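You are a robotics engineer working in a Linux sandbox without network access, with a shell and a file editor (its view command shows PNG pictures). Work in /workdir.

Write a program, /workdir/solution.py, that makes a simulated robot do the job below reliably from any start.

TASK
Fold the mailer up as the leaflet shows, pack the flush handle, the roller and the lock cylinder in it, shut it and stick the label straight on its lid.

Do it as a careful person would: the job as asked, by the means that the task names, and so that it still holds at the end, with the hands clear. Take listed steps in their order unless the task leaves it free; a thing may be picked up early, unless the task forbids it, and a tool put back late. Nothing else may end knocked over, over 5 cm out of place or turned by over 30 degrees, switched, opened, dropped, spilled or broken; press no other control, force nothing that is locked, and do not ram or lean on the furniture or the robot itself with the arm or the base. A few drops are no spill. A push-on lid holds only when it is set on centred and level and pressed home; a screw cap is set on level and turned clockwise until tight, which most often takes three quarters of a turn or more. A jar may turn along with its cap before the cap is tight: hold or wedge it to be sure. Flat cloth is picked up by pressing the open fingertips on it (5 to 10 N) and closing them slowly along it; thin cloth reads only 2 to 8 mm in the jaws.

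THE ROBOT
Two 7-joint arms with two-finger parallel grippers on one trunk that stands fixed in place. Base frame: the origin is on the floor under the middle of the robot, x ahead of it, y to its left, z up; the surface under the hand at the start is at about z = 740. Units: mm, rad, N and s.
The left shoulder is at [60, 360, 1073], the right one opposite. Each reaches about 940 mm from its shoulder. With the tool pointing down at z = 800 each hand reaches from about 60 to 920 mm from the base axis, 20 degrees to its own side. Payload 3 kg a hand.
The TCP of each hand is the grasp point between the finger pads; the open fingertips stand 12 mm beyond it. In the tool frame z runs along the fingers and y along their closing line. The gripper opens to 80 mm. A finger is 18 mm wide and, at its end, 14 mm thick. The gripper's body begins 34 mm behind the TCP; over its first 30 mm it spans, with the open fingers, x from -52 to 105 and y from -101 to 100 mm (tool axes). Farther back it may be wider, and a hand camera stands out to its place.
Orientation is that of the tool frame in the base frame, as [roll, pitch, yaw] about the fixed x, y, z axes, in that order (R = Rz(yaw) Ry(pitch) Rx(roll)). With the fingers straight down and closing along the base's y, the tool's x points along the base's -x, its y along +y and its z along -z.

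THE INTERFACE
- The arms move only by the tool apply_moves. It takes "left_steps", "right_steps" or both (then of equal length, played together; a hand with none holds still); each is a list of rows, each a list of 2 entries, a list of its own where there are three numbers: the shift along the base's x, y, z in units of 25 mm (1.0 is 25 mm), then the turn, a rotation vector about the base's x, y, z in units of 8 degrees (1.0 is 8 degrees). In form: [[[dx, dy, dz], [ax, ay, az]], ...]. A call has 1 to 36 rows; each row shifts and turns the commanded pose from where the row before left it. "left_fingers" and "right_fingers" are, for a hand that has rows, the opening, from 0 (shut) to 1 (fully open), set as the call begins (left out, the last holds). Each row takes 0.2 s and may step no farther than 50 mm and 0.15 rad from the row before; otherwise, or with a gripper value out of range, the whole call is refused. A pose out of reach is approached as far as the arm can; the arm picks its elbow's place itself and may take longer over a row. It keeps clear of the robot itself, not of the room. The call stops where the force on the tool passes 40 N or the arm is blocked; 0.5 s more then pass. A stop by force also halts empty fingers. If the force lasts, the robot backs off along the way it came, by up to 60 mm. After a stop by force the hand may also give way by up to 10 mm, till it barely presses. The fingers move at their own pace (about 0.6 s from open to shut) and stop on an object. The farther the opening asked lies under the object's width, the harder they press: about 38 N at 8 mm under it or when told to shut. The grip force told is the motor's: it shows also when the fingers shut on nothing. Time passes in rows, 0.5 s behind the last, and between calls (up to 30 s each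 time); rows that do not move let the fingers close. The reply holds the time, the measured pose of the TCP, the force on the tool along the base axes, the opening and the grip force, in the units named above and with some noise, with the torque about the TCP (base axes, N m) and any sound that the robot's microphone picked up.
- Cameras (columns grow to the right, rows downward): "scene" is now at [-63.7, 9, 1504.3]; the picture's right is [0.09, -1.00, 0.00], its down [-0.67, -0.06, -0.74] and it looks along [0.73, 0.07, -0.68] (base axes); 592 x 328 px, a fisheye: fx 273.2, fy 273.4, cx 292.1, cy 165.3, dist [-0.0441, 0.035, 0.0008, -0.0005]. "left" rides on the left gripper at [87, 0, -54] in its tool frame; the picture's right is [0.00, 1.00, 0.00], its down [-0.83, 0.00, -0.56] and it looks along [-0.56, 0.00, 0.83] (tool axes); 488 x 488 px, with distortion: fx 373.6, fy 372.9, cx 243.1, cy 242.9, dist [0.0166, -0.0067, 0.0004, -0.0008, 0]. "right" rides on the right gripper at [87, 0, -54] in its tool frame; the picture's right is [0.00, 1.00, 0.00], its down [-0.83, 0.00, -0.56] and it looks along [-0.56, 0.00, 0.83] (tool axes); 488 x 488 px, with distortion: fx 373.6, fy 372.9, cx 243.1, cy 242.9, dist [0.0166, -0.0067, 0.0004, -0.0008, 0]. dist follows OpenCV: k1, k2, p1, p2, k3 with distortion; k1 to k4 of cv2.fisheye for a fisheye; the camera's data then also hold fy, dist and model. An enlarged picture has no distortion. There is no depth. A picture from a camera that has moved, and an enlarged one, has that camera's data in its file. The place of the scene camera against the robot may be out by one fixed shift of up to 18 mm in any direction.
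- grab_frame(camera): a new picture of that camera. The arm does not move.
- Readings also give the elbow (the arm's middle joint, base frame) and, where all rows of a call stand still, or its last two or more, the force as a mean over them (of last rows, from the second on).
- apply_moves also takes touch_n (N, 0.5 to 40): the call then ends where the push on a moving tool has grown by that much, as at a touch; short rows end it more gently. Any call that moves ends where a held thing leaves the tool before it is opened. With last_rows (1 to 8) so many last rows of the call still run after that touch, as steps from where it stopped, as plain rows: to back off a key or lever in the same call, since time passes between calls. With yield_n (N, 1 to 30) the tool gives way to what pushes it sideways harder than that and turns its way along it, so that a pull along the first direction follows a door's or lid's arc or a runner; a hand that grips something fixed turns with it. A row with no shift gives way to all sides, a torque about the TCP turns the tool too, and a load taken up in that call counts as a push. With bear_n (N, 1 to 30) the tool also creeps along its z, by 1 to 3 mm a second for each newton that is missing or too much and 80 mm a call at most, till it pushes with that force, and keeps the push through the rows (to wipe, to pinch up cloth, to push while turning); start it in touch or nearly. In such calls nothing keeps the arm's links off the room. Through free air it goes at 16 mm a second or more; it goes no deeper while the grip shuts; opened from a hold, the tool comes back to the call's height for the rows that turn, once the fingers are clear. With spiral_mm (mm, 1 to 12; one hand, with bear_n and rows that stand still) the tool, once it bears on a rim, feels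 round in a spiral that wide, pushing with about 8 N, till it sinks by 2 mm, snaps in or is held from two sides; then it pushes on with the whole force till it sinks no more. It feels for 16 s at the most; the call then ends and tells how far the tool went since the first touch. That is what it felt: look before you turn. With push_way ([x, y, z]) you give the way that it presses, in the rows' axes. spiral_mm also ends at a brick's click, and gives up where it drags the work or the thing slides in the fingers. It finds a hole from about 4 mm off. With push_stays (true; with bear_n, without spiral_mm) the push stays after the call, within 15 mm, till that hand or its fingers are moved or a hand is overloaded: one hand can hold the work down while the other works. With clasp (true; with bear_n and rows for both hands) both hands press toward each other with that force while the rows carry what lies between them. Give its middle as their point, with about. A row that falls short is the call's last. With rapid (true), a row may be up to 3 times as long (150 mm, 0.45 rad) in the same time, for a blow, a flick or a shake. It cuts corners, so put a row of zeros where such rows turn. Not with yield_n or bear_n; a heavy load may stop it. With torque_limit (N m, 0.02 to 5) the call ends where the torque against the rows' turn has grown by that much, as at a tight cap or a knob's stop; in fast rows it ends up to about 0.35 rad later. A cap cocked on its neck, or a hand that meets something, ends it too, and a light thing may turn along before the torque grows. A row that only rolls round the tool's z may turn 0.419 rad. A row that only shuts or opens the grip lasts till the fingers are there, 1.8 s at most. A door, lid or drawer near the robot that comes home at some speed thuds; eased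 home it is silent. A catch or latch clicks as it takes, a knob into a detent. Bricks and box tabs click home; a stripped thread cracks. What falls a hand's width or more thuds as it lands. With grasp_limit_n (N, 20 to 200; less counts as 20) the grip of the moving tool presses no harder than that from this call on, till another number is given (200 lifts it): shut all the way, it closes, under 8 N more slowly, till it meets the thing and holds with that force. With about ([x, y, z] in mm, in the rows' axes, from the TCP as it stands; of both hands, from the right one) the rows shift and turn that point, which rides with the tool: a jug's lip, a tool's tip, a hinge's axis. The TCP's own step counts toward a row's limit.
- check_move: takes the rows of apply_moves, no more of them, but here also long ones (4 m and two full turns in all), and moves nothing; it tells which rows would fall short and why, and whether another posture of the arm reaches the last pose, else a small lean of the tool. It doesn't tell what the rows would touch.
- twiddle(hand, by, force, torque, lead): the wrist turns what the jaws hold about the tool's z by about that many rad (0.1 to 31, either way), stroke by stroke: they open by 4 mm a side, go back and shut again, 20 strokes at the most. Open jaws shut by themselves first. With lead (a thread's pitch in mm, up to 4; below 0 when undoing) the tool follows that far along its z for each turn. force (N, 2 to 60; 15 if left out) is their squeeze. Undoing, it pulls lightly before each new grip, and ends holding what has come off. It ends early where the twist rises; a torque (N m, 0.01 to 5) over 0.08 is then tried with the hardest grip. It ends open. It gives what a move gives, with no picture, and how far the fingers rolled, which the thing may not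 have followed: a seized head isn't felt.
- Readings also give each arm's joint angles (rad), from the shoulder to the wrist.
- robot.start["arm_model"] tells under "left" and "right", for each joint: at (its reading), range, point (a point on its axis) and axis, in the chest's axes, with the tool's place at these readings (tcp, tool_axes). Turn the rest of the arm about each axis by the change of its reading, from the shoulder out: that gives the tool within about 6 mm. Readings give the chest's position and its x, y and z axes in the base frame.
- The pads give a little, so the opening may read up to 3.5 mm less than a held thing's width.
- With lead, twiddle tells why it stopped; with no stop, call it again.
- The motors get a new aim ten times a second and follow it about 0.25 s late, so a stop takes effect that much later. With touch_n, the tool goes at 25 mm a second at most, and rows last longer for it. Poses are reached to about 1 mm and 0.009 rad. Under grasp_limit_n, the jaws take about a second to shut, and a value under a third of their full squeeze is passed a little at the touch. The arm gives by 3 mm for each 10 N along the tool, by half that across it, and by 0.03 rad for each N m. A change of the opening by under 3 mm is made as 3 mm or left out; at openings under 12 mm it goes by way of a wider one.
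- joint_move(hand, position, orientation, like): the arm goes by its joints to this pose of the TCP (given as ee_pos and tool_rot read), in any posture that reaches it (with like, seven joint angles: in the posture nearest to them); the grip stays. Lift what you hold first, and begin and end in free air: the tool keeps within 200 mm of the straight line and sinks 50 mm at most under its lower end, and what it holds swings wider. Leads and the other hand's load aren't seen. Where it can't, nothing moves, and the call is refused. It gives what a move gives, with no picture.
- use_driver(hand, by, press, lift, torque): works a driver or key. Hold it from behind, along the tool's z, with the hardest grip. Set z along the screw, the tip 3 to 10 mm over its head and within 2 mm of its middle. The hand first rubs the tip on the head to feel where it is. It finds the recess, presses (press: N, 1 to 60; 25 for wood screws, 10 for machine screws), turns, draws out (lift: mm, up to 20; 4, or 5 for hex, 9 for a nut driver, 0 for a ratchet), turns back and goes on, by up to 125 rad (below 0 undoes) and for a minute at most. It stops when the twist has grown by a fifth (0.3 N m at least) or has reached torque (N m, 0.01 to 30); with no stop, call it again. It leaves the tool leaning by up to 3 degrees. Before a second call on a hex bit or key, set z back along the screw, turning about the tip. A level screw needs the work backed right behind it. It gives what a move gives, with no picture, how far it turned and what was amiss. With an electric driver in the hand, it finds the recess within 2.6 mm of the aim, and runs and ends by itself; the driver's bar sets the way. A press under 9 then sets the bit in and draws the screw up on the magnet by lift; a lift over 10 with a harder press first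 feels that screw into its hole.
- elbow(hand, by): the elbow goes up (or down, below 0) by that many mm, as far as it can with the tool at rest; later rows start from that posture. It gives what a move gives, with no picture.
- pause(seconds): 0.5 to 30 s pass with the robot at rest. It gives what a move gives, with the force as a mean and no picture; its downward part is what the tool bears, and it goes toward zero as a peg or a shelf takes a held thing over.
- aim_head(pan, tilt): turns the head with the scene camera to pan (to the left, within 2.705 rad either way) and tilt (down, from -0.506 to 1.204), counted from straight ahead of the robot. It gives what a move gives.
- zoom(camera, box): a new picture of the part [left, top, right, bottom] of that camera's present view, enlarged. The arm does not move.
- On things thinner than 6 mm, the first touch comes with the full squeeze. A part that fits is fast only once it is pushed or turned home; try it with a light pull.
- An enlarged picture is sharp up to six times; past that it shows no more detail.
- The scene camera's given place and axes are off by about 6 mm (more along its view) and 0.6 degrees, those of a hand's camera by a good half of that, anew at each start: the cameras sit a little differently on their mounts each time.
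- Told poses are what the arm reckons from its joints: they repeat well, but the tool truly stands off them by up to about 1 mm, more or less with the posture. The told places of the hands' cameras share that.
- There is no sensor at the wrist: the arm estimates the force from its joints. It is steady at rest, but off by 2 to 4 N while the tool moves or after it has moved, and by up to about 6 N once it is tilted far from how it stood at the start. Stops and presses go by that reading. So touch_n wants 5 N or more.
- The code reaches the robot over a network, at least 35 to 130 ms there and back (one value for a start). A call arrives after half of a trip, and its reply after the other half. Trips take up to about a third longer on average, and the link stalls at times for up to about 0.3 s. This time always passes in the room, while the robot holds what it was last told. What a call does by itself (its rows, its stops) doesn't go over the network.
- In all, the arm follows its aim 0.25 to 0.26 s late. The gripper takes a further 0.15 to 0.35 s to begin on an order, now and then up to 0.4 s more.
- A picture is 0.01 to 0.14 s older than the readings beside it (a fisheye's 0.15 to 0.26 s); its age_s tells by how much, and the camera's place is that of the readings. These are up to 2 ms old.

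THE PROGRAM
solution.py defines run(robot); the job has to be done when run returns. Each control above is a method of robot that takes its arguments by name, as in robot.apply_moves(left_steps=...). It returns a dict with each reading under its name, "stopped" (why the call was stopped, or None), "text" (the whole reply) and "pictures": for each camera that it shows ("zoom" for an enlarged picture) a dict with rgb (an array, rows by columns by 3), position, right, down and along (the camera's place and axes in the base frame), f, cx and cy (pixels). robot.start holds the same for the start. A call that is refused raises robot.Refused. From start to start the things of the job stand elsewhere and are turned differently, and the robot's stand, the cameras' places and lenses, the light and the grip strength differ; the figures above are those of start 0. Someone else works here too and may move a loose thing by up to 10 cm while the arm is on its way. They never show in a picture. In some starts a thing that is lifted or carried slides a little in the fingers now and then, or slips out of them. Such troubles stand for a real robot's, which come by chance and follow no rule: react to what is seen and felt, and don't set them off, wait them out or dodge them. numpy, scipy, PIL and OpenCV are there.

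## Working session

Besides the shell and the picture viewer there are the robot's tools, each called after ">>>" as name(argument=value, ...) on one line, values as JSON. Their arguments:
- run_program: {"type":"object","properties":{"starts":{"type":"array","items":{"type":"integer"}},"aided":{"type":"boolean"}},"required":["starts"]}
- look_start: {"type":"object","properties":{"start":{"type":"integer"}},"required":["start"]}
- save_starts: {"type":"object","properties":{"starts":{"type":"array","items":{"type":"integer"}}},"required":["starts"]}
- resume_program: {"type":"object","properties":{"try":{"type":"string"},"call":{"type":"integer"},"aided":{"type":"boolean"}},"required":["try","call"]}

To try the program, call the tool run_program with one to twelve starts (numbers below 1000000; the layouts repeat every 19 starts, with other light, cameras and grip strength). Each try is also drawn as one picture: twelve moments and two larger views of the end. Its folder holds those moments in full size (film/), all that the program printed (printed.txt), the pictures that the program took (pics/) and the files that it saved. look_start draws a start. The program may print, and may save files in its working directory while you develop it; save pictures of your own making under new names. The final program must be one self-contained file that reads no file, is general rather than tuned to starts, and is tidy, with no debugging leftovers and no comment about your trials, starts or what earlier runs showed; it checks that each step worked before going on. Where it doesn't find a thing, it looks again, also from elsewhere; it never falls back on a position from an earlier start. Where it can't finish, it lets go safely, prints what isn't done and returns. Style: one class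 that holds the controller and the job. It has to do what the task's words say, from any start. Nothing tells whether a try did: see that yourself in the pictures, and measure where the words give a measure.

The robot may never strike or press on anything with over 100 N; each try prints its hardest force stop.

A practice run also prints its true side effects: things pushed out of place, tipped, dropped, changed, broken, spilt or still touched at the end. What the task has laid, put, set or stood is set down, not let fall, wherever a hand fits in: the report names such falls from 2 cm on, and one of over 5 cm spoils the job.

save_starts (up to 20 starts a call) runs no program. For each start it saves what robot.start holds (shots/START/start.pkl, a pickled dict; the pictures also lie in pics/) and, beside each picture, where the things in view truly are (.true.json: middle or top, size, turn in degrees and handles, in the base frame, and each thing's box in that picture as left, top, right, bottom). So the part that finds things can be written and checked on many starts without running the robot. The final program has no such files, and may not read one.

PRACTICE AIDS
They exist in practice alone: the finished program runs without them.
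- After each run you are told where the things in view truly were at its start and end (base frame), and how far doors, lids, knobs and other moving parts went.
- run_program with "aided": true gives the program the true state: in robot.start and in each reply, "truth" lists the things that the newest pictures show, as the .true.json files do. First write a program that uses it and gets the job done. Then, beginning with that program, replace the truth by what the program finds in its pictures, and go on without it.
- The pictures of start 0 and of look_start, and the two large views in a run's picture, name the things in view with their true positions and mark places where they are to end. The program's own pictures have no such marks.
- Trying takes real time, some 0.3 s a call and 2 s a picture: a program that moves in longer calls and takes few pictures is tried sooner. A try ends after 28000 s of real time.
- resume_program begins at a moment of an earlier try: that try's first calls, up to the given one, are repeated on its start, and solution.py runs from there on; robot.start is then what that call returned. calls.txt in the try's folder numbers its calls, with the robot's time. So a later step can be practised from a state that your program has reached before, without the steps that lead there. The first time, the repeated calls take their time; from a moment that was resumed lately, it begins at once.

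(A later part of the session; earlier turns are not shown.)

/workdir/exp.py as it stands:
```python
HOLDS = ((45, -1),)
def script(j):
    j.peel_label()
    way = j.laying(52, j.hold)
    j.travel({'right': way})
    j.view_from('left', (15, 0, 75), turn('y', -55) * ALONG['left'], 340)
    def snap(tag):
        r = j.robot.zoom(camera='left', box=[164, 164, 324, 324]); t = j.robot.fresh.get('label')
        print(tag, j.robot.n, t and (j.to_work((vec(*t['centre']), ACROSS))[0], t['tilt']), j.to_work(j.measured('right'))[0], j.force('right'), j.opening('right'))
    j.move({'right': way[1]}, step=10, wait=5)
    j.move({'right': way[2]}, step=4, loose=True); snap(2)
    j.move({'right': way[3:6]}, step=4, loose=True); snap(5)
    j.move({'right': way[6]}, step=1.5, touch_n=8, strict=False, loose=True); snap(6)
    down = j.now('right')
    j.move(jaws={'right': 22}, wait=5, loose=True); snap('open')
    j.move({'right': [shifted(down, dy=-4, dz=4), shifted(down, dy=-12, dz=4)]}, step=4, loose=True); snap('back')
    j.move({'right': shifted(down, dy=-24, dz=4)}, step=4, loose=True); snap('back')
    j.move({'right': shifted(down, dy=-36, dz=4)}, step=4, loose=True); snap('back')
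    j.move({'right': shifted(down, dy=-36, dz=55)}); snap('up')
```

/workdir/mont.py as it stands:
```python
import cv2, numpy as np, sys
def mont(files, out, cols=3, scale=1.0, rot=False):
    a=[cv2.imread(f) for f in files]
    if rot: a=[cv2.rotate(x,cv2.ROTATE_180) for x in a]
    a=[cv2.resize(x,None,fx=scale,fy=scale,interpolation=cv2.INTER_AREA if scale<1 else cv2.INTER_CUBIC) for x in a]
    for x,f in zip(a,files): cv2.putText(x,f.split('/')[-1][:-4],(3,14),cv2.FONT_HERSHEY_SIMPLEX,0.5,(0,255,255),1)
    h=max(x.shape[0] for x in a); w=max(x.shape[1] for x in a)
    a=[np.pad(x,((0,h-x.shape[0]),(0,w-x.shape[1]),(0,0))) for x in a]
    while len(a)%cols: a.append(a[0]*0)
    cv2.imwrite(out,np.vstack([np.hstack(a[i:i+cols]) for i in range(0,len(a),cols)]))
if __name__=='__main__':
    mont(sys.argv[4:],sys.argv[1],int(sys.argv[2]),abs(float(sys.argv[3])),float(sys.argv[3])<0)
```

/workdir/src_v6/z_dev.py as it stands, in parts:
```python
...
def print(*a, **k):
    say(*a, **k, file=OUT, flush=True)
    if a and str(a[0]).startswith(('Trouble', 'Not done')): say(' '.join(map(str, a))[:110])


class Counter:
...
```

```bash
cd /workdir; D=$(ls -d runs/*_start1974 | tail -1); cut -c1-170 $D/log.txt; python3 mont.py v.png 4 -0.7 $(ls $D/pics/*zoom.png | tail -8)
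```

```text
  [507] label 75.0 [ 479.6 -426.3  287.8] ([480.0, -429.0, 815.0], -72.0, 0, 'rel -72') mine 24.0
  [511] label 75.0 [ 482.2 -430.1  287.8] ([480.0, -429.0, 815.0], -72.0, 0, 'rel -72') mine 24.0
  [520] REFUSED joint_move it found no way there; nothing moved
  [521] REFUSED joint_move it found no way there; nothing moved
  [522] REFUSED joint_move it found no way there; nothing moved
  [523] REFUSED joint_move it found no way there; nothing moved
  [525] REFUSED joint_move it found no way there; nothing moved
  [527] REFUSED joint_move it found no way there; nothing moved
  [528] REFUSED joint_move it found no way there; nothing moved
  [529] REFUSED joint_move it found no way there; nothing moved
  [529] posture right 5 off 3.93
  [530] unreachable right: row 5, 6, 7, 8, 9, 10, 11, 12, 13 (row 5: joint 6 at its end (1 is at the shoulder); short by 26.0 mm and 0.10
  [531] REFUSED joint_move it found no way there; nothing moved
  [532] REFUSED joint_move it found no way there; nothing moved
  [533] REFUSED joint_move it found no way there; nothing moved
  [534] REFUSED joint_move it found no way there; nothing moved
  [536] REFUSED joint_move it found no way there; nothing moved
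  [538] REFUSED joint_move it found no way there; nothing moved
  [539] REFUSED joint_move it found no way there; nothing moved
  [540] REFUSED joint_move it found no way there; nothing moved
  [540] posture right 4 off 4.19
  [541] unreachable right: row 5, 6, 7, 8, 9, 10, 11, 12, 13 (row 5: joint 6 at its end (1 is at the shoulder); short by 26.0 mm and 0.10
  [542] REFUSED joint_move it found no way there; nothing moved
  [543] REFUSED joint_move it found no way there; nothing moved
  [544] REFUSED joint_move it found no way there; nothing moved
  [545] REFUSED joint_move it found no way there; nothing moved
  [547] REFUSED joint_move it found no way there; nothing moved
  [549] REFUSED joint_move it found no way there; nothing moved
  [550] REFUSED joint_move it found no way there; nothing moved
  [551] REFUSED joint_move it found no way there; nothing moved
  [551] posture right 0 off 1.92
  [552] unreachable right: row 5, 6, 7, 8, 9, 10, 11, 12, 13 (row 5: joint 6 at its end (1 is at the shoulder); short by 26.0 mm and 0.10
  [553] REFUSED joint_move it found no way there; nothing moved
  [554] REFUSED joint_move it found no way there; nothing moved
  [555] REFUSED joint_move it found no way there; nothing moved
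  [556] REFUSED joint_move it found no way there; nothing moved
  [558] REFUSED joint_move it found no way there; nothing moved
  [560] REFUSED joint_move it found no way there; nothing moved
  [561] REFUSED joint_move it found no way there; nothing moved
  [562] REFUSED joint_move it found no way there; nothing moved
  [562] posture right 5 off 3.93
  [563] unreachable right: row 5, 6, 7, 8, 9, 10, 11, 12, 13 (row 5: joint 6 at its end (1 is at the shoulder); short by 35.0 mm and 0.14
  [563] suit right -11.51 False [397. -45. 921.] suit:2087 < travel:561
  [564] ! right hand out of reach, approached as far as the arm can: row 17 (row 17: joint 6 at its end (1 is at the shoulder); short by 29.0 mm and 0.122 rad) travel:562
```

View /workdir/v.png

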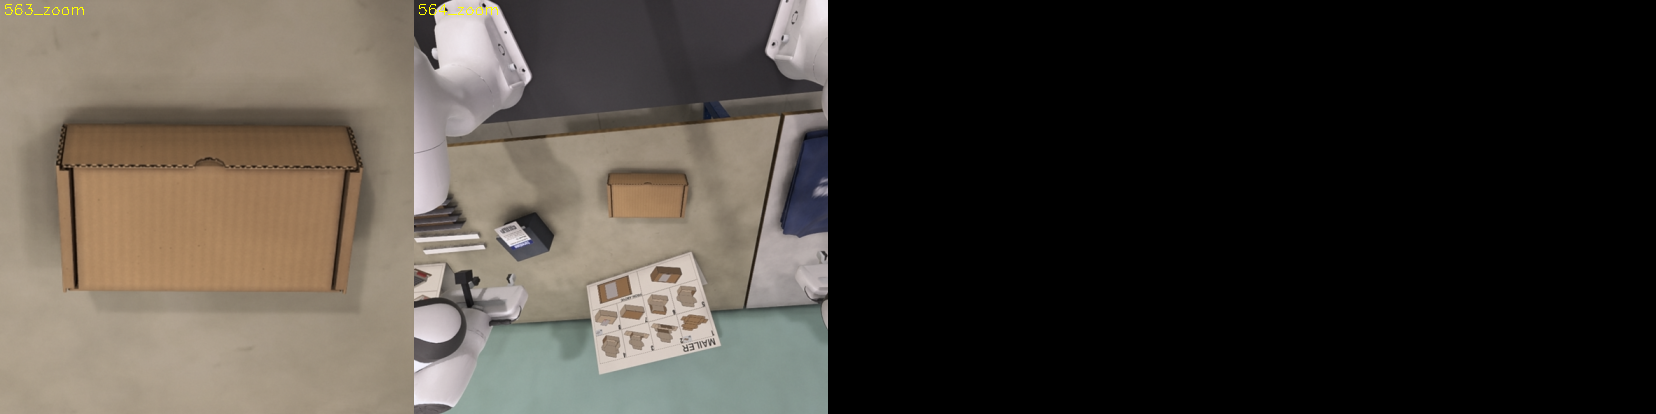

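```bash
cd /workdir && cat > g4.py <<'E'
import glob,re,sys,collections
T=collections.Counter()
for d in sorted(sum((glob.glob('runs/%s_start*'%r) for r in sys.argv[1:]),[])):
    step=None; held=False; ref=0; last={'left':0,'right':0}
    for l in open(d+'/log.txt'):
        if re.match(r'\d\d ',l): step=l[:2]; held=False
        if l.startswith('  hold'): held=True
        if 'REFUSED joint' in l: ref+=1
        m=re.search(r'posture (\w+) (\d) off ([\d.]+)',l)
        if m:
            T[(held,last[m[1]],int(m[2]),'n')]+=1; T[(held,last[m[1]],int(m[2]),'ref')]+=ref
            if ref or float(m[3])>.5: print(d[5:],step,'held' if held else '',m[1],last[m[1]],'->',m[2],'refused',ref,'off',m[3])
            ref=0; last[m[1]]=int(m[2])
for k in sorted(k for k in T if k[3]=='n'): print(k[:3],T[k],T[k[:3]+('ref',)],end=' | ')
E
python3 g4.py 103 098; grep -n "def park_in" -A14 src/b_ctl.py | head -5; grep -c . exp.py
```

```text
098_start1819 21 held right 0 -> 2 refused 3 off 0.05
098_start191 21 held right 1 -> 5 refused 4 off 3.91
098_start191 21 held right 5 -> 0 refused 1 off 0.01
098_start1974 21 held right 3 -> 5 refused 4 off 2.02
103_start2490 14  left 2 -> 0 refused 1 off 0.02
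103_start2490 21 held right 1 -> 5 refused 5 off 0.04
103_start2495 11  right 0 -> 2 refused 1 off 0.05
103_start2506 21 held right 3 -> 5 refused 8 off 3.93
103_start2506 21 held right 5 -> 4 refused 8 off 4.19
103_start2506 21 held right 4 -> 0 refused 1 off 0.01
(False, 0, 0) 7 0 | (False, 0, 1) 87 0 | (False, 0, 2) 19 1 | (False, 0, 4) 2 0 | (False, 0, 5) 3 0 | (False, 1, 0) 34 0 | (False, 1, 1) 13 0 | (False, 1, 2) 30 0 | (False, 1, 3) 7 0 | (False, 1, 4) 3 0 | (False, 1, 5) 18 0 | (False, 2, 0) 42 1 | (False, 2, 1) 7 0 | (False, 2, 2) 26 0 | (False, 2, 3) 1 0 | (False, 2, 4) 4 0 | (False, 2, 5) 2 0 | (False, 3, 1) 1 0 | (False, 3, 2) 5 0 | (False, 4, 0) 2 0 | (False, 4, 1) 3 0 | (False, 4, 2) 2 0 | (False, 4, 3) 1 0 | (False, 4, 4) 1 0 | (False, 4, 5) 1 0 | (False, 5, 0) 4 0 | (False, 5, 1) 10 0 | (False, 5, 2) 7 0 | (False, 5, 3) 1 0 | (False, 5, 5) 2 0 | (True, 0, 2) 1 3 | (True, 1, 5) 2 9 | (True, 2, 3) 1 0 | (True, 3, 2) 3 0 | (True, 3, 5) 2 12 | (True, 4, 0) 1 1 | (True, 5, 0) 4 1 | (True, 5, 4) 1 8 | (True, 5, 5) 6 0 | 141:    def park_in(self, hand, posture):
142-        """From free air, take an arm by its joints to its parking place, by way of other postures if need be."""
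143-        position, rot = self.to_base(self.parking(hand))
144-        for goal in (step for via in (posture, *POSTURES[:3], POSTURES[0]) for step in (via, posture)):
145-            with suppress(self.robot.Refused):
19
```

```bash
cd /workdir && ls && wc -l src/*.py && cat exp.py
```

```text
b1.py
b10.py
b11.py
b2.py
b3.py
b4.py
b5.py
b6.py
b7.py
b8.py
b9.py
build.py
c1.py
c2.py
c3.py
c4.py
c5.py
crop.py
d1.py
dev.py
e1.py
e2.py
e3.py
e4.py
e5.py
ed.py
edges.json
exp.py
f1.py
f2.py
f3.py
g1.py
g2.py
g3.py
g4.py
ik.py
lg.sh
lib0.py
lib1.py
lk.py
mock.py
model.py
mont.py
ms.sh
o1.txt
o2.txt
off.py
opt1.py
p1.py
p2.py
p3.py
p4.py
p5.py
pics
runs
shots
solution.py
src
src_v1
src_v2
src_v3
src_v4
src_v5
src_v6
start0
t.py
t1.py
t2.py
t3.py
t4.py
t5.py
t6.py
t7.py
v
v.png
   306 src/a_geom.py
   273 src/b_ctl.py
   276 src/c_see.py
   158 src/d_things.py
   372 src/e_open.py
   294 src/f_fold.py
   340 src/g_finish.py
   177 src/z_dev.py
  2196 total
HOLDS = ((45, -1),)
def script(j):
    j.peel_label()
    way = j.laying(52, j.hold)
    j.travel({'right': way})
    j.view_from('left', (15, 0, 75), turn('y', -55) * ALONG['left'], 340)
    def snap(tag):
        r = j.robot.zoom(camera='left', box=[164, 164, 324, 324]); t = j.robot.fresh.get('label')
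        print(tag, j.robot.n, t and (j.to_work((vec(*t['centre']), ACROSS))[0], t['tilt']), j.to_work(j.measured('right'))[0], j.force('right'), j.opening('right'))
    j.move({'right': way[1]}, step=10, wait=5)
    j.move({'right': way[2]}, step=4, loose=True); snap(2)
    j.move({'right': way[3:6]}, step=4, loose=True); snap(5)
    j.move({'right': way[6]}, step=1.5, touch_n=8, strict=False, loose=True); snap(6)
    down = j.now('right')
    j.move(jaws={'right': 22}, wait=5, loose=True); snap('open')
    j.move({'right': [shifted(down, dy=-4, dz=4), shifted(down, dy=-12, dz=4)]}, step=4, loose=True); snap('back')
    j.move({'right': shifted(down, dy=-24, dz=4)}, step=4, loose=True); snap('back')
    j.move({'right': shifted(down, dy=-36, dz=4)}, step=4, loose=True); snap('back')
    j.move({'right': shifted(down, dy=-36, dz=55)}); snap('up')
```

```bash
cd /workdir && cat src/g_finish.py
```

```text
    # ---- the lid's flaps

    @staticmethod
    def on_lid(lid, pose):
        """A pose given in the lid's frame: from its crease, y runs along it and z inward."""
        rot = turn('x', 90 + lid)
        return LID_CREASE + rot.apply(pose[0]), rot * pose[1]

    def lid_angle(self):
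        return self.state['lid'] + self.state['back'] - 90

    def hold_tray(self, hand):
        """Hold the front wall; once a wing is folded, the hand stays upright to be clear of it."""
        self.hold_front(hand, *((45, 52, 0) if self.state['left wing'] > 45 else ()))

    def fold_tuck(self):
        """Bend the tuck flap inward and the lid back, so that the hand stays nearly upright."""
        def pose(lid, tuck):
            along, side = vec(0, cos(tuck), sin(tuck)), vec(-1, 0, 0)
            rot = axes(-cos(20) * along - sin(20) * side, cos(20) * side - sin(20) * along)
            return self.on_lid(lid, (vec(-35, 109.5, 0) + 36 * along, rot))

        start, bent, rest = (self.lid_angle(), self.state['tuck']), (-92, 115), (-54, 68)
        self.hold_tray('right')
        self.overbend('left', [pose(*angles) for angles in np.linspace(start, bent, 13)],
                      [pose(*angles) for angles in np.linspace(bent, rest, 5)[1:]], 50, 40, 55)
        self.state.update(lid=rest[0], tuck=rest[1])
        self.let_go('right', 24)

    def fold_wing(self, hand):
        """Sweep a wing of the lid inward with the shut fingertips."""
        s, lid = SIDE[hand], self.lid_angle()
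        rot = turn('z', s * 10) * turn('y', s * 45) * ACROSS

        def pose(angle, radius=40):
            corner = np.interp(angle, (120, 145), (14, -14))
            point = (s * (97 + radius * cos(angle) + 1.5 * sin(angle)), 58, radius * sin(angle) - 1.5 * cos(angle))
            return self.on_lid(lid, at(point, rot, (0, s * corner, 12)))

        sweep = [pose(angle) for angle in np.linspace(0, 154, 18)]
        self.hold_tray(OTHER[hand])
        self.travel({hand: [shifted(pose(-12, 62), dz=50), *sweep]}, {hand: 0})
        self.move({hand: [back(pose(-12, 62), 8), pose(-12, 42)]}, step=20)
        self.move({hand: sweep}, step=8, wait=50)
        self.state[f'{hand} wing'] = 88
        self.move({hand: [*(pose(angle) for angle in np.linspace(154, 75, 6)[1:]), back(pose(75), 70)]})
        self.let_go(OTHER[hand], 24)

    # ---- packing

    def in_tray(self, name):
        """Whether the left hand's camera shows a good part of an item in the tray."""
        view = self.view_from('left', (0, 0, 0), turn('x', -22) * ACROSS, 300)
        floor = self.placed(lattice((-100, -52), (100, 52), 2), self.mailer_place())[None, :, :2]
        area = 4 * self.from_above(view, self.looks_like(view, name) * ~view['hidden'], floor, 12).sum()
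        return area > 0.5 * ITEMS[name][0] * ITEMS[name][1]

    def pack(self, name):
        """Carry an item low over the table to the tray's front or side, and from there over its wall."""
        point, rot, slack, nudge = BERTHS[name]
        upright = axes([0, 0, -1], rot.apply([1, 0, 0]))

        def way(pose):
            x, y, _ = pose[0]
            if y < -100 and x > -160:
                spots = [(x, min(y, -150))] * 4
            else:
                x = min(x, -235) if y > -100 else x
                spots = [(x, y), ((x - 235) / 2, y / 2), (-215, -10), (-185, -25)]
            halfway = self.route('left', pose, at((*spots[2], 35), upright), 0)[2][1]
            return [*(at((*spot, 35), turned) for spot, turned in zip(spots, (pose[1], halfway, upright))),
                    at((*spots[3], 85), upright), at((point[0], -40, 85), rot), at((*point[:2], 75), rot)]

        if name in self.fetched and self.in_tray(name):
            return
        if self.cramped(name):
            self.keep_free((lattice((-215, -230), (215, 200)), self.mailer_place()))
            self.set_aside(name)
        self.pick(name, lambda pose: [*way(pose), at(point, rot)])
        self.fetched.add(name)
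        self.carry(way(self.taken)[:3])
        if not self.unmoved():
            raise Trouble('the mailer has been moved')
        self.carry(way(self.taken)[3:])
        self.set_down(at(point, rot))
        self.move({'left': shifted(self.now('left'), dy=nudge)}, step=8, strict=False)
        self.move(jaws={'left': self.opening('left') + slack}, wait=3, loose=True)
        self.move({'left': [at((point[0], -10, 85), rot), at((point[0], -35, 120), upright)]}, step=15, loose=True)
        if not self.in_tray(name):
            raise Trouble(f'the {name} is not in the tray')

    # ---- shutting

    def raise_lid(self):
        """Push the lid upright from behind while the other hand holds the tray."""
        holder = self.far_hand()
        hand, s = OTHER[holder], -SIDE[holder]
        start, rot = self.lid_angle(), turn('x', -30) * turn('y', s * 12) * ALONG[hand]

        def pose(lid, gap=0):
            deep = np.interp(lid, (-36, -28), (8, 0))
            point, _ = self.on_lid(lid, (vec(s * 45, 101.5 + deep, -1.5 - gap), rot))
            return at(point, rot, (0, s * 14, 12 - deep))

        push = [pose(lid) for lid in np.linspace(start, 5, 12)]
        self.hold_tray(holder)
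        self.travel({hand: [back(pose(start, 14), 70), *push]}, {hand: 0})
        self.move({hand: pose(start, 14)}, step=20)
        self.move({hand: push}, step=10, wait=40)
        self.state.update(lid=-15, tuck=60)
        self.move({hand: [*(pose(lid) for lid in np.linspace(5, -27, 4)[1:]), back(pose(-27), 70)]})
        self.let_go(holder, 24, 32)
        self.move({holder: [shifted(self.now(holder), dx, -40) for dx in (0, -s * 50)]})

    def shut_lid(self):
        """Lead the tuck in behind the front wall and press the lid home.

        The hand sits astride the lid's far crease, one fingertip on the tuck and one on the
        lid. The tuck is bent no more than it must be: its spring is what keeps the lid shut.
        """
        hand = OTHER[self.far_hand()]
        s, lid = SIDE[hand], self.lid_angle()

        def astride(lid, tuck, reach):
            point = vec(s * 20, 109.5 + reach * cos(tuck) + 1.5 * sin(tuck), reach * sin(tuck) - 1.5 * cos(tuck))
            rot = turn('x', max(lid - np.degrees(np.arccos((point[2] + 1.5) / 70)), -40)) * ALONG[hand]
            return at(self.on_lid(lid, (point, rot))[0], rot, (0, s * 35, 12))

        def pressing(lid, pitch, dz=0):
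            rot = turn('x', pitch) * ALONG[hand]
            return shifted(at(self.on_lid(lid, (vec(s * 20, 37, -1.5), rot))[0], rot, (0, -s * 40, 12)), dz=dz)

        if lid < 66:
            way = [(lid, self.state['tuck'] - 10, 40), (np.clip(lid + 3, 12, 66), 100, 40),
                   (np.clip(lid + 5, 30, 66), 114, 40), (66, 114, 40), (77, 108, 24)]
            path = [astride(*values) for ends in zip(way, way[1:]) for values in np.linspace(*ends, 9)[1:]]
            self.approach({hand: [back(astride(*way[0]), 45), *path[::4], pressing(91, -10)]}, {hand: 70})
            self.move({hand: astride(*way[0])}, step=20)
            self.state['lid'] = 40
            self.move({hand: path}, step=8, loose=True)
        else:
            self.approach({hand: [pressing(79, 2, 40), pressing(91, -10)]}, {hand: 80})
        self.move({hand: pressing(79, 2)}, {hand: 80}, step=4, wait=2, loose=True)
        self.move({hand: [pressing(83, -10), pressing(91, -10, -3)]}, step=4, wait=50, loose=True)
        self.state.update({'lid': 90, 'tuck': 90, 'left wing': 90, 'right wing': 90})
        self.move({hand: shifted(self.now(hand), dz=60)}, step=10, loose=True)

    # ---- the label

    @staticmethod
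    def slanted(rise, hold):
        """A hand that comes at the label from the front, by so many degrees over the level."""
        swing, side = hold
        toward, right = vec(0, -cos(rise), sin(rise)), vec(1, 0, 0)
        return axes(-cos(swing) * toward - sin(swing) * right, side * (cos(swing) * right - sin(swing) * toward))

    def on_label(self, bend, angle, rise, hold, opening=0):
        """The lower pad under the label's near end, which stands up at an angle from where it bends."""
        rot = self.slanted(rise, hold)
        return at(vec(*bend) + LABEL_END * vec(0, -cos(angle), sin(angle)), rot,
                  (0, -np.sign(rot.apply([0, 1, 0])[2]) * opening / 2, -2.5))

    def laying(self, rise, hold):
        """The hand's way down as it lays the label, whose far edge stays where it meets the lid.

        The hand ends low and steep, so that most of the label lies flat and takes hold.
        """
        return [self.on_label((18, y, LID_CREASE[2] + height), max(rise, steep), max(rise, steep), hold)
                for y, height, steep in ((10, 98, 0), (10, 62, 0), (10, 50, 0), (-2, 36, 0), (-10, 22, 60),
                                         (-14, 12, 68), (-15, -8, 70), (-50, 0, 70))]

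    def peel_label(self):
        """Lift the end of the label that sticks out of the feeder with one finger, pinch it, and peel it up."""
        def on_end(rise, hold, share, opening, dy=0, dz=0):
            bend = (0, LABEL_END - LABEL[1] / 2 + dy, LABEL_HEIGHT + dz)
            return self.seen_from(self.label, self.on_label(bend, share * rise, rise, hold, opening))

        def path(rise, hold):
            under = on_end(rise, hold, 0, 56, -4, -10)
            return [back(under, 45), under, *(on_end(rise, hold, 1, 0, *shift)
                                              for shift in ((0, 0), (1, 12), (6, 30), (18, 55), (32, 90)))]

        self.seek_label()
        later = {hold: self.best_ease('right', self.laying(64, hold)) for hold in HOLDS}
        ways = sorted(itertools.product((48, 58, 68), HOLDS),
                      key=lambda way: way[0] / 100 - min(self.best_ease('right', path(*way)), later[way[1]]))
        for rise, hold in ways[:5]:
            if self.suit('right', path(rise, hold)):
                break
        else:
            raise Trouble('the label is out of reach')
        self.travel({'right': path(rise, hold)}, {'right': 56})
        place = self.find_label(self.picture('right'), LABEL_HEIGHT)
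        if place is not None:
            if apart(place, self.label) > 25:
                raise Trouble('the label has been moved')
            self.label = place
        self.move({'right': path(rise, hold)[:2]}, step=8, touch_n=12)
        self.move({'right': [on_end(rise, hold, share, 56) for share in (0, 0.25, 0.5)]}, step=3)
        for share, opening in ((0.7, 44), (0.8, 30), (0.85, 14)):
            self.move({'right': on_end(rise, hold, share, opening)}, {'right': opening}, step=4, wait=2, loose=True)
        self.hold = hold
        self.move({'right': on_end(rise, hold, 1, 0)}, {'right': 0}, wait=4, strict=False, loose=True)
        self.move({'right': path(rise, hold)[3:]}, {'right': 0}, step=6)
        if self.opening('right') < 0.1:
            raise Trouble('the label is not in the fingers')

    def lay_label(self):
        """Set the label's far edge on the lid, roll the rest down after it, and draw the finger off."""
        way = max((self.laying(rise, self.hold) for rise in (52, 58, 64)),
                  key=lambda way: self.best_ease('right', way, 0.5))
        self.approach({'right': way}, {'right': 0})
        self.move({'right': way[1]}, step=10, wait=5)
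        self.move({'right': way[2:6]}, step=4, loose=True)
        self.move({'right': way[6]}, step=1.5, touch_n=8, strict=False, loose=True)
        down = self.now('right')
        self.move(jaws={'right': 22}, wait=5, loose=True)
        self.move({'right': [shifted(down, dy=-4, dz=4), shifted(down, dy=-36, dz=4)]}, step=4, loose=True)
        self.move({'right': shifted(down, dy=-36, dz=55)})

    def label_on_lid(self):
        """The label's place on the lid, or None."""
        lid = np.zeros(MAP.shape[:2], np.uint8)
        self.paint(lid, self.placed(corners((-80, -40, 0), (80, 40, 0)), self.mailer_place()))
        self.park(*HANDS)
        return self.find_label(self.mailer_picture(), LID_CREASE[2], lid)

    def put_label_on(self):
        """Peel the label off the feeder, unless it is on the finger still, and lay it on the lid."""
        if self.label_on_lid() is None:
            if self.hold is None or self.find_label(self.table_picture(), LABEL_HEIGHT) is not None:
                self.hold = None
                self.peel_label()
            self.lay_label()
            if self.label_on_lid() is None:
                raise Trouble('the label is not on the lid')
        self.hold = None

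    def press_label(self):
        """Dab the label down from its far end to its near one."""
        place = self.label_on_lid()
        if place is None:
            raise Trouble('the label is not on the lid')
        x, y, _ = self.seen_from(place, (vec(0, 0, 0), ACROSS))[0]
        dabs = [at((x, y + dy, 57.5 + 0.03 * dy), ACROSS) for dy in (36, 18, 0, -18, -36)]
        self.approach({'right': [shifted(dabs[0], dz=35), *dabs]}, {'right': 24})
        for dab in dabs:
            self.move({'right': shifted(dab, dz=9)}, step=15)
            self.move({'right': dab}, step=2, touch_n=8, strict=False)
            self.move({'right': shifted(dab, dz=9)}, step=5)

    # ---- the job

    def steps(self):
        """Each step's name and action, and the least angles that creases must have after it."""
        return [
            ('finding the blank', self.survey, {}),
            ('making room', self.make_room, {}),
            *((f'creasing the {hand} inner wall', partial(self.raise_flap, hand, 'inner'), {f'{hand} inner': 70})
              for hand in HANDS[::-1]),
            ('creasing the front wall', self.rock_forward, {'front': 36}),
            *((f'folding the {hand} back ear', partial(self.raise_flap, hand, 'back ear'), {f'{hand} back ear': 72})
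              for hand in HANDS[::-1]),
            ('raising the front wall', self.bend_front_wall, {'front': 64}),
            ('standing the front wall upright', self.crank_front_wall,
             {'front': 79, 'left front ear': -40, 'right front ear': -40}),
            *((f'folding the {hand} front ear', partial(self.fold_front_ear, hand), {f'{hand} front ear': 62})
              for hand in HANDS),
            ('rolling up the right side', self.fold_right_side,
             {'tilt': -5, 'back': 75, 'right outer': 75, 'right top': 65}),
            ('rolling up the left side', self.fold_left_side, {'left outer': 75, 'left top': 65}),
            ('folding the tuck', self.fold_tuck, {'lid': -75, 'tuck': 52}),
            *((f'folding the {hand} wing', partial(self.fold_wing, hand), {f'{hand} wing': 74}) for hand in HANDS),
            *((f'packing the {name}', partial(self.pack, name), {}) for name in ITEMS),
            ('raising the lid', self.raise_lid, {'lid': -32, 'tuck': 40}),
            ('shutting the lid', self.shut_lid, {'lid': 82}),
            ('sticking the label on', self.put_label_on, {}),
            ('pressing the label down', self.press_label, {}),
        ]

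    def review(self, goals):
        """Look at the mailer with the hands out of the way; returns the creases that fall short."""
        self.park(*HANDS)
        more = []
        if 'lid' in goals:
            lean = np.interp(self.state['lid'], (40, 80), (21, 36))
            more = [self.view_from('left', (0, 30, 70), turn('y', -lean) * ALONG['left'], 340)]
            self.park('left')
        self.look([name for name in goals if name not in self.locked], more)
        return [name for name, angle in goals.items() if self.state[name] < angle]

    def get_clear(self):
        """Put back an item that is carried, let go of the mailer, and park the hands."""
        self.settle(*HANDS)
        taken, self.taken = self.taken, None
        if taken and self.opening('left') > 10:
            low = self.now('left')[0][0] < -200
            with suppress(Trouble):
                self.carry(self.route('left', self.now('left'), shifted(taken, dz=30), 30 if low else None))
                self.set_down(taken)
        hands = [hand for hand in HANDS if not self.parked(hand) and (hand == 'left' or self.hold is None)]
        self.move(jaws={hand: np.clip(self.opening(hand) + 16, 28, 80) for hand in hands if self.grips(hand)},
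                  wait=2, strict=False, loose=True)
        for hand in hands:
            if self.now(hand)[0][2] < self.mailer_points()[:, 2].max() - TABLE + 25:
                self.move({hand: back(self.now(hand), 50)}, step=15, strict=False, loose=True)
        self.park(*HANDS)

    def attempt(self, name, action, goals):
        """Do a step, and again if it did not work; returns whether it is done."""
        for again in range(6):
            try:
                if again:
                    self.get_clear()
                    if self.backdrop and not self.review(goals) and goals:
                        return True
                action()
                short = self.review(goals)
                if not short:
                    return True
                print(f'Trouble in {name}: not folded far enough: {", ".join(short)}')
            except (Trouble, self.robot.Refused) as trouble:
                print(f'Trouble in {name}: {trouble}')
        return False

    def run(self):
        steps = self.steps()
        while steps and self.attempt(*steps[0]):
            steps.pop(0)
        if steps:
            self.hold = None
            with suppress(Trouble, self.robot.Refused):
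                self.get_clear()
                self.move(jaws=dict.fromkeys(HANDS, 40), wait=2, loose=True)
            print('Not done:', ', '.join(name for name, _, _ in steps))


def run(robot):
    MailerJob(robot).run()
```

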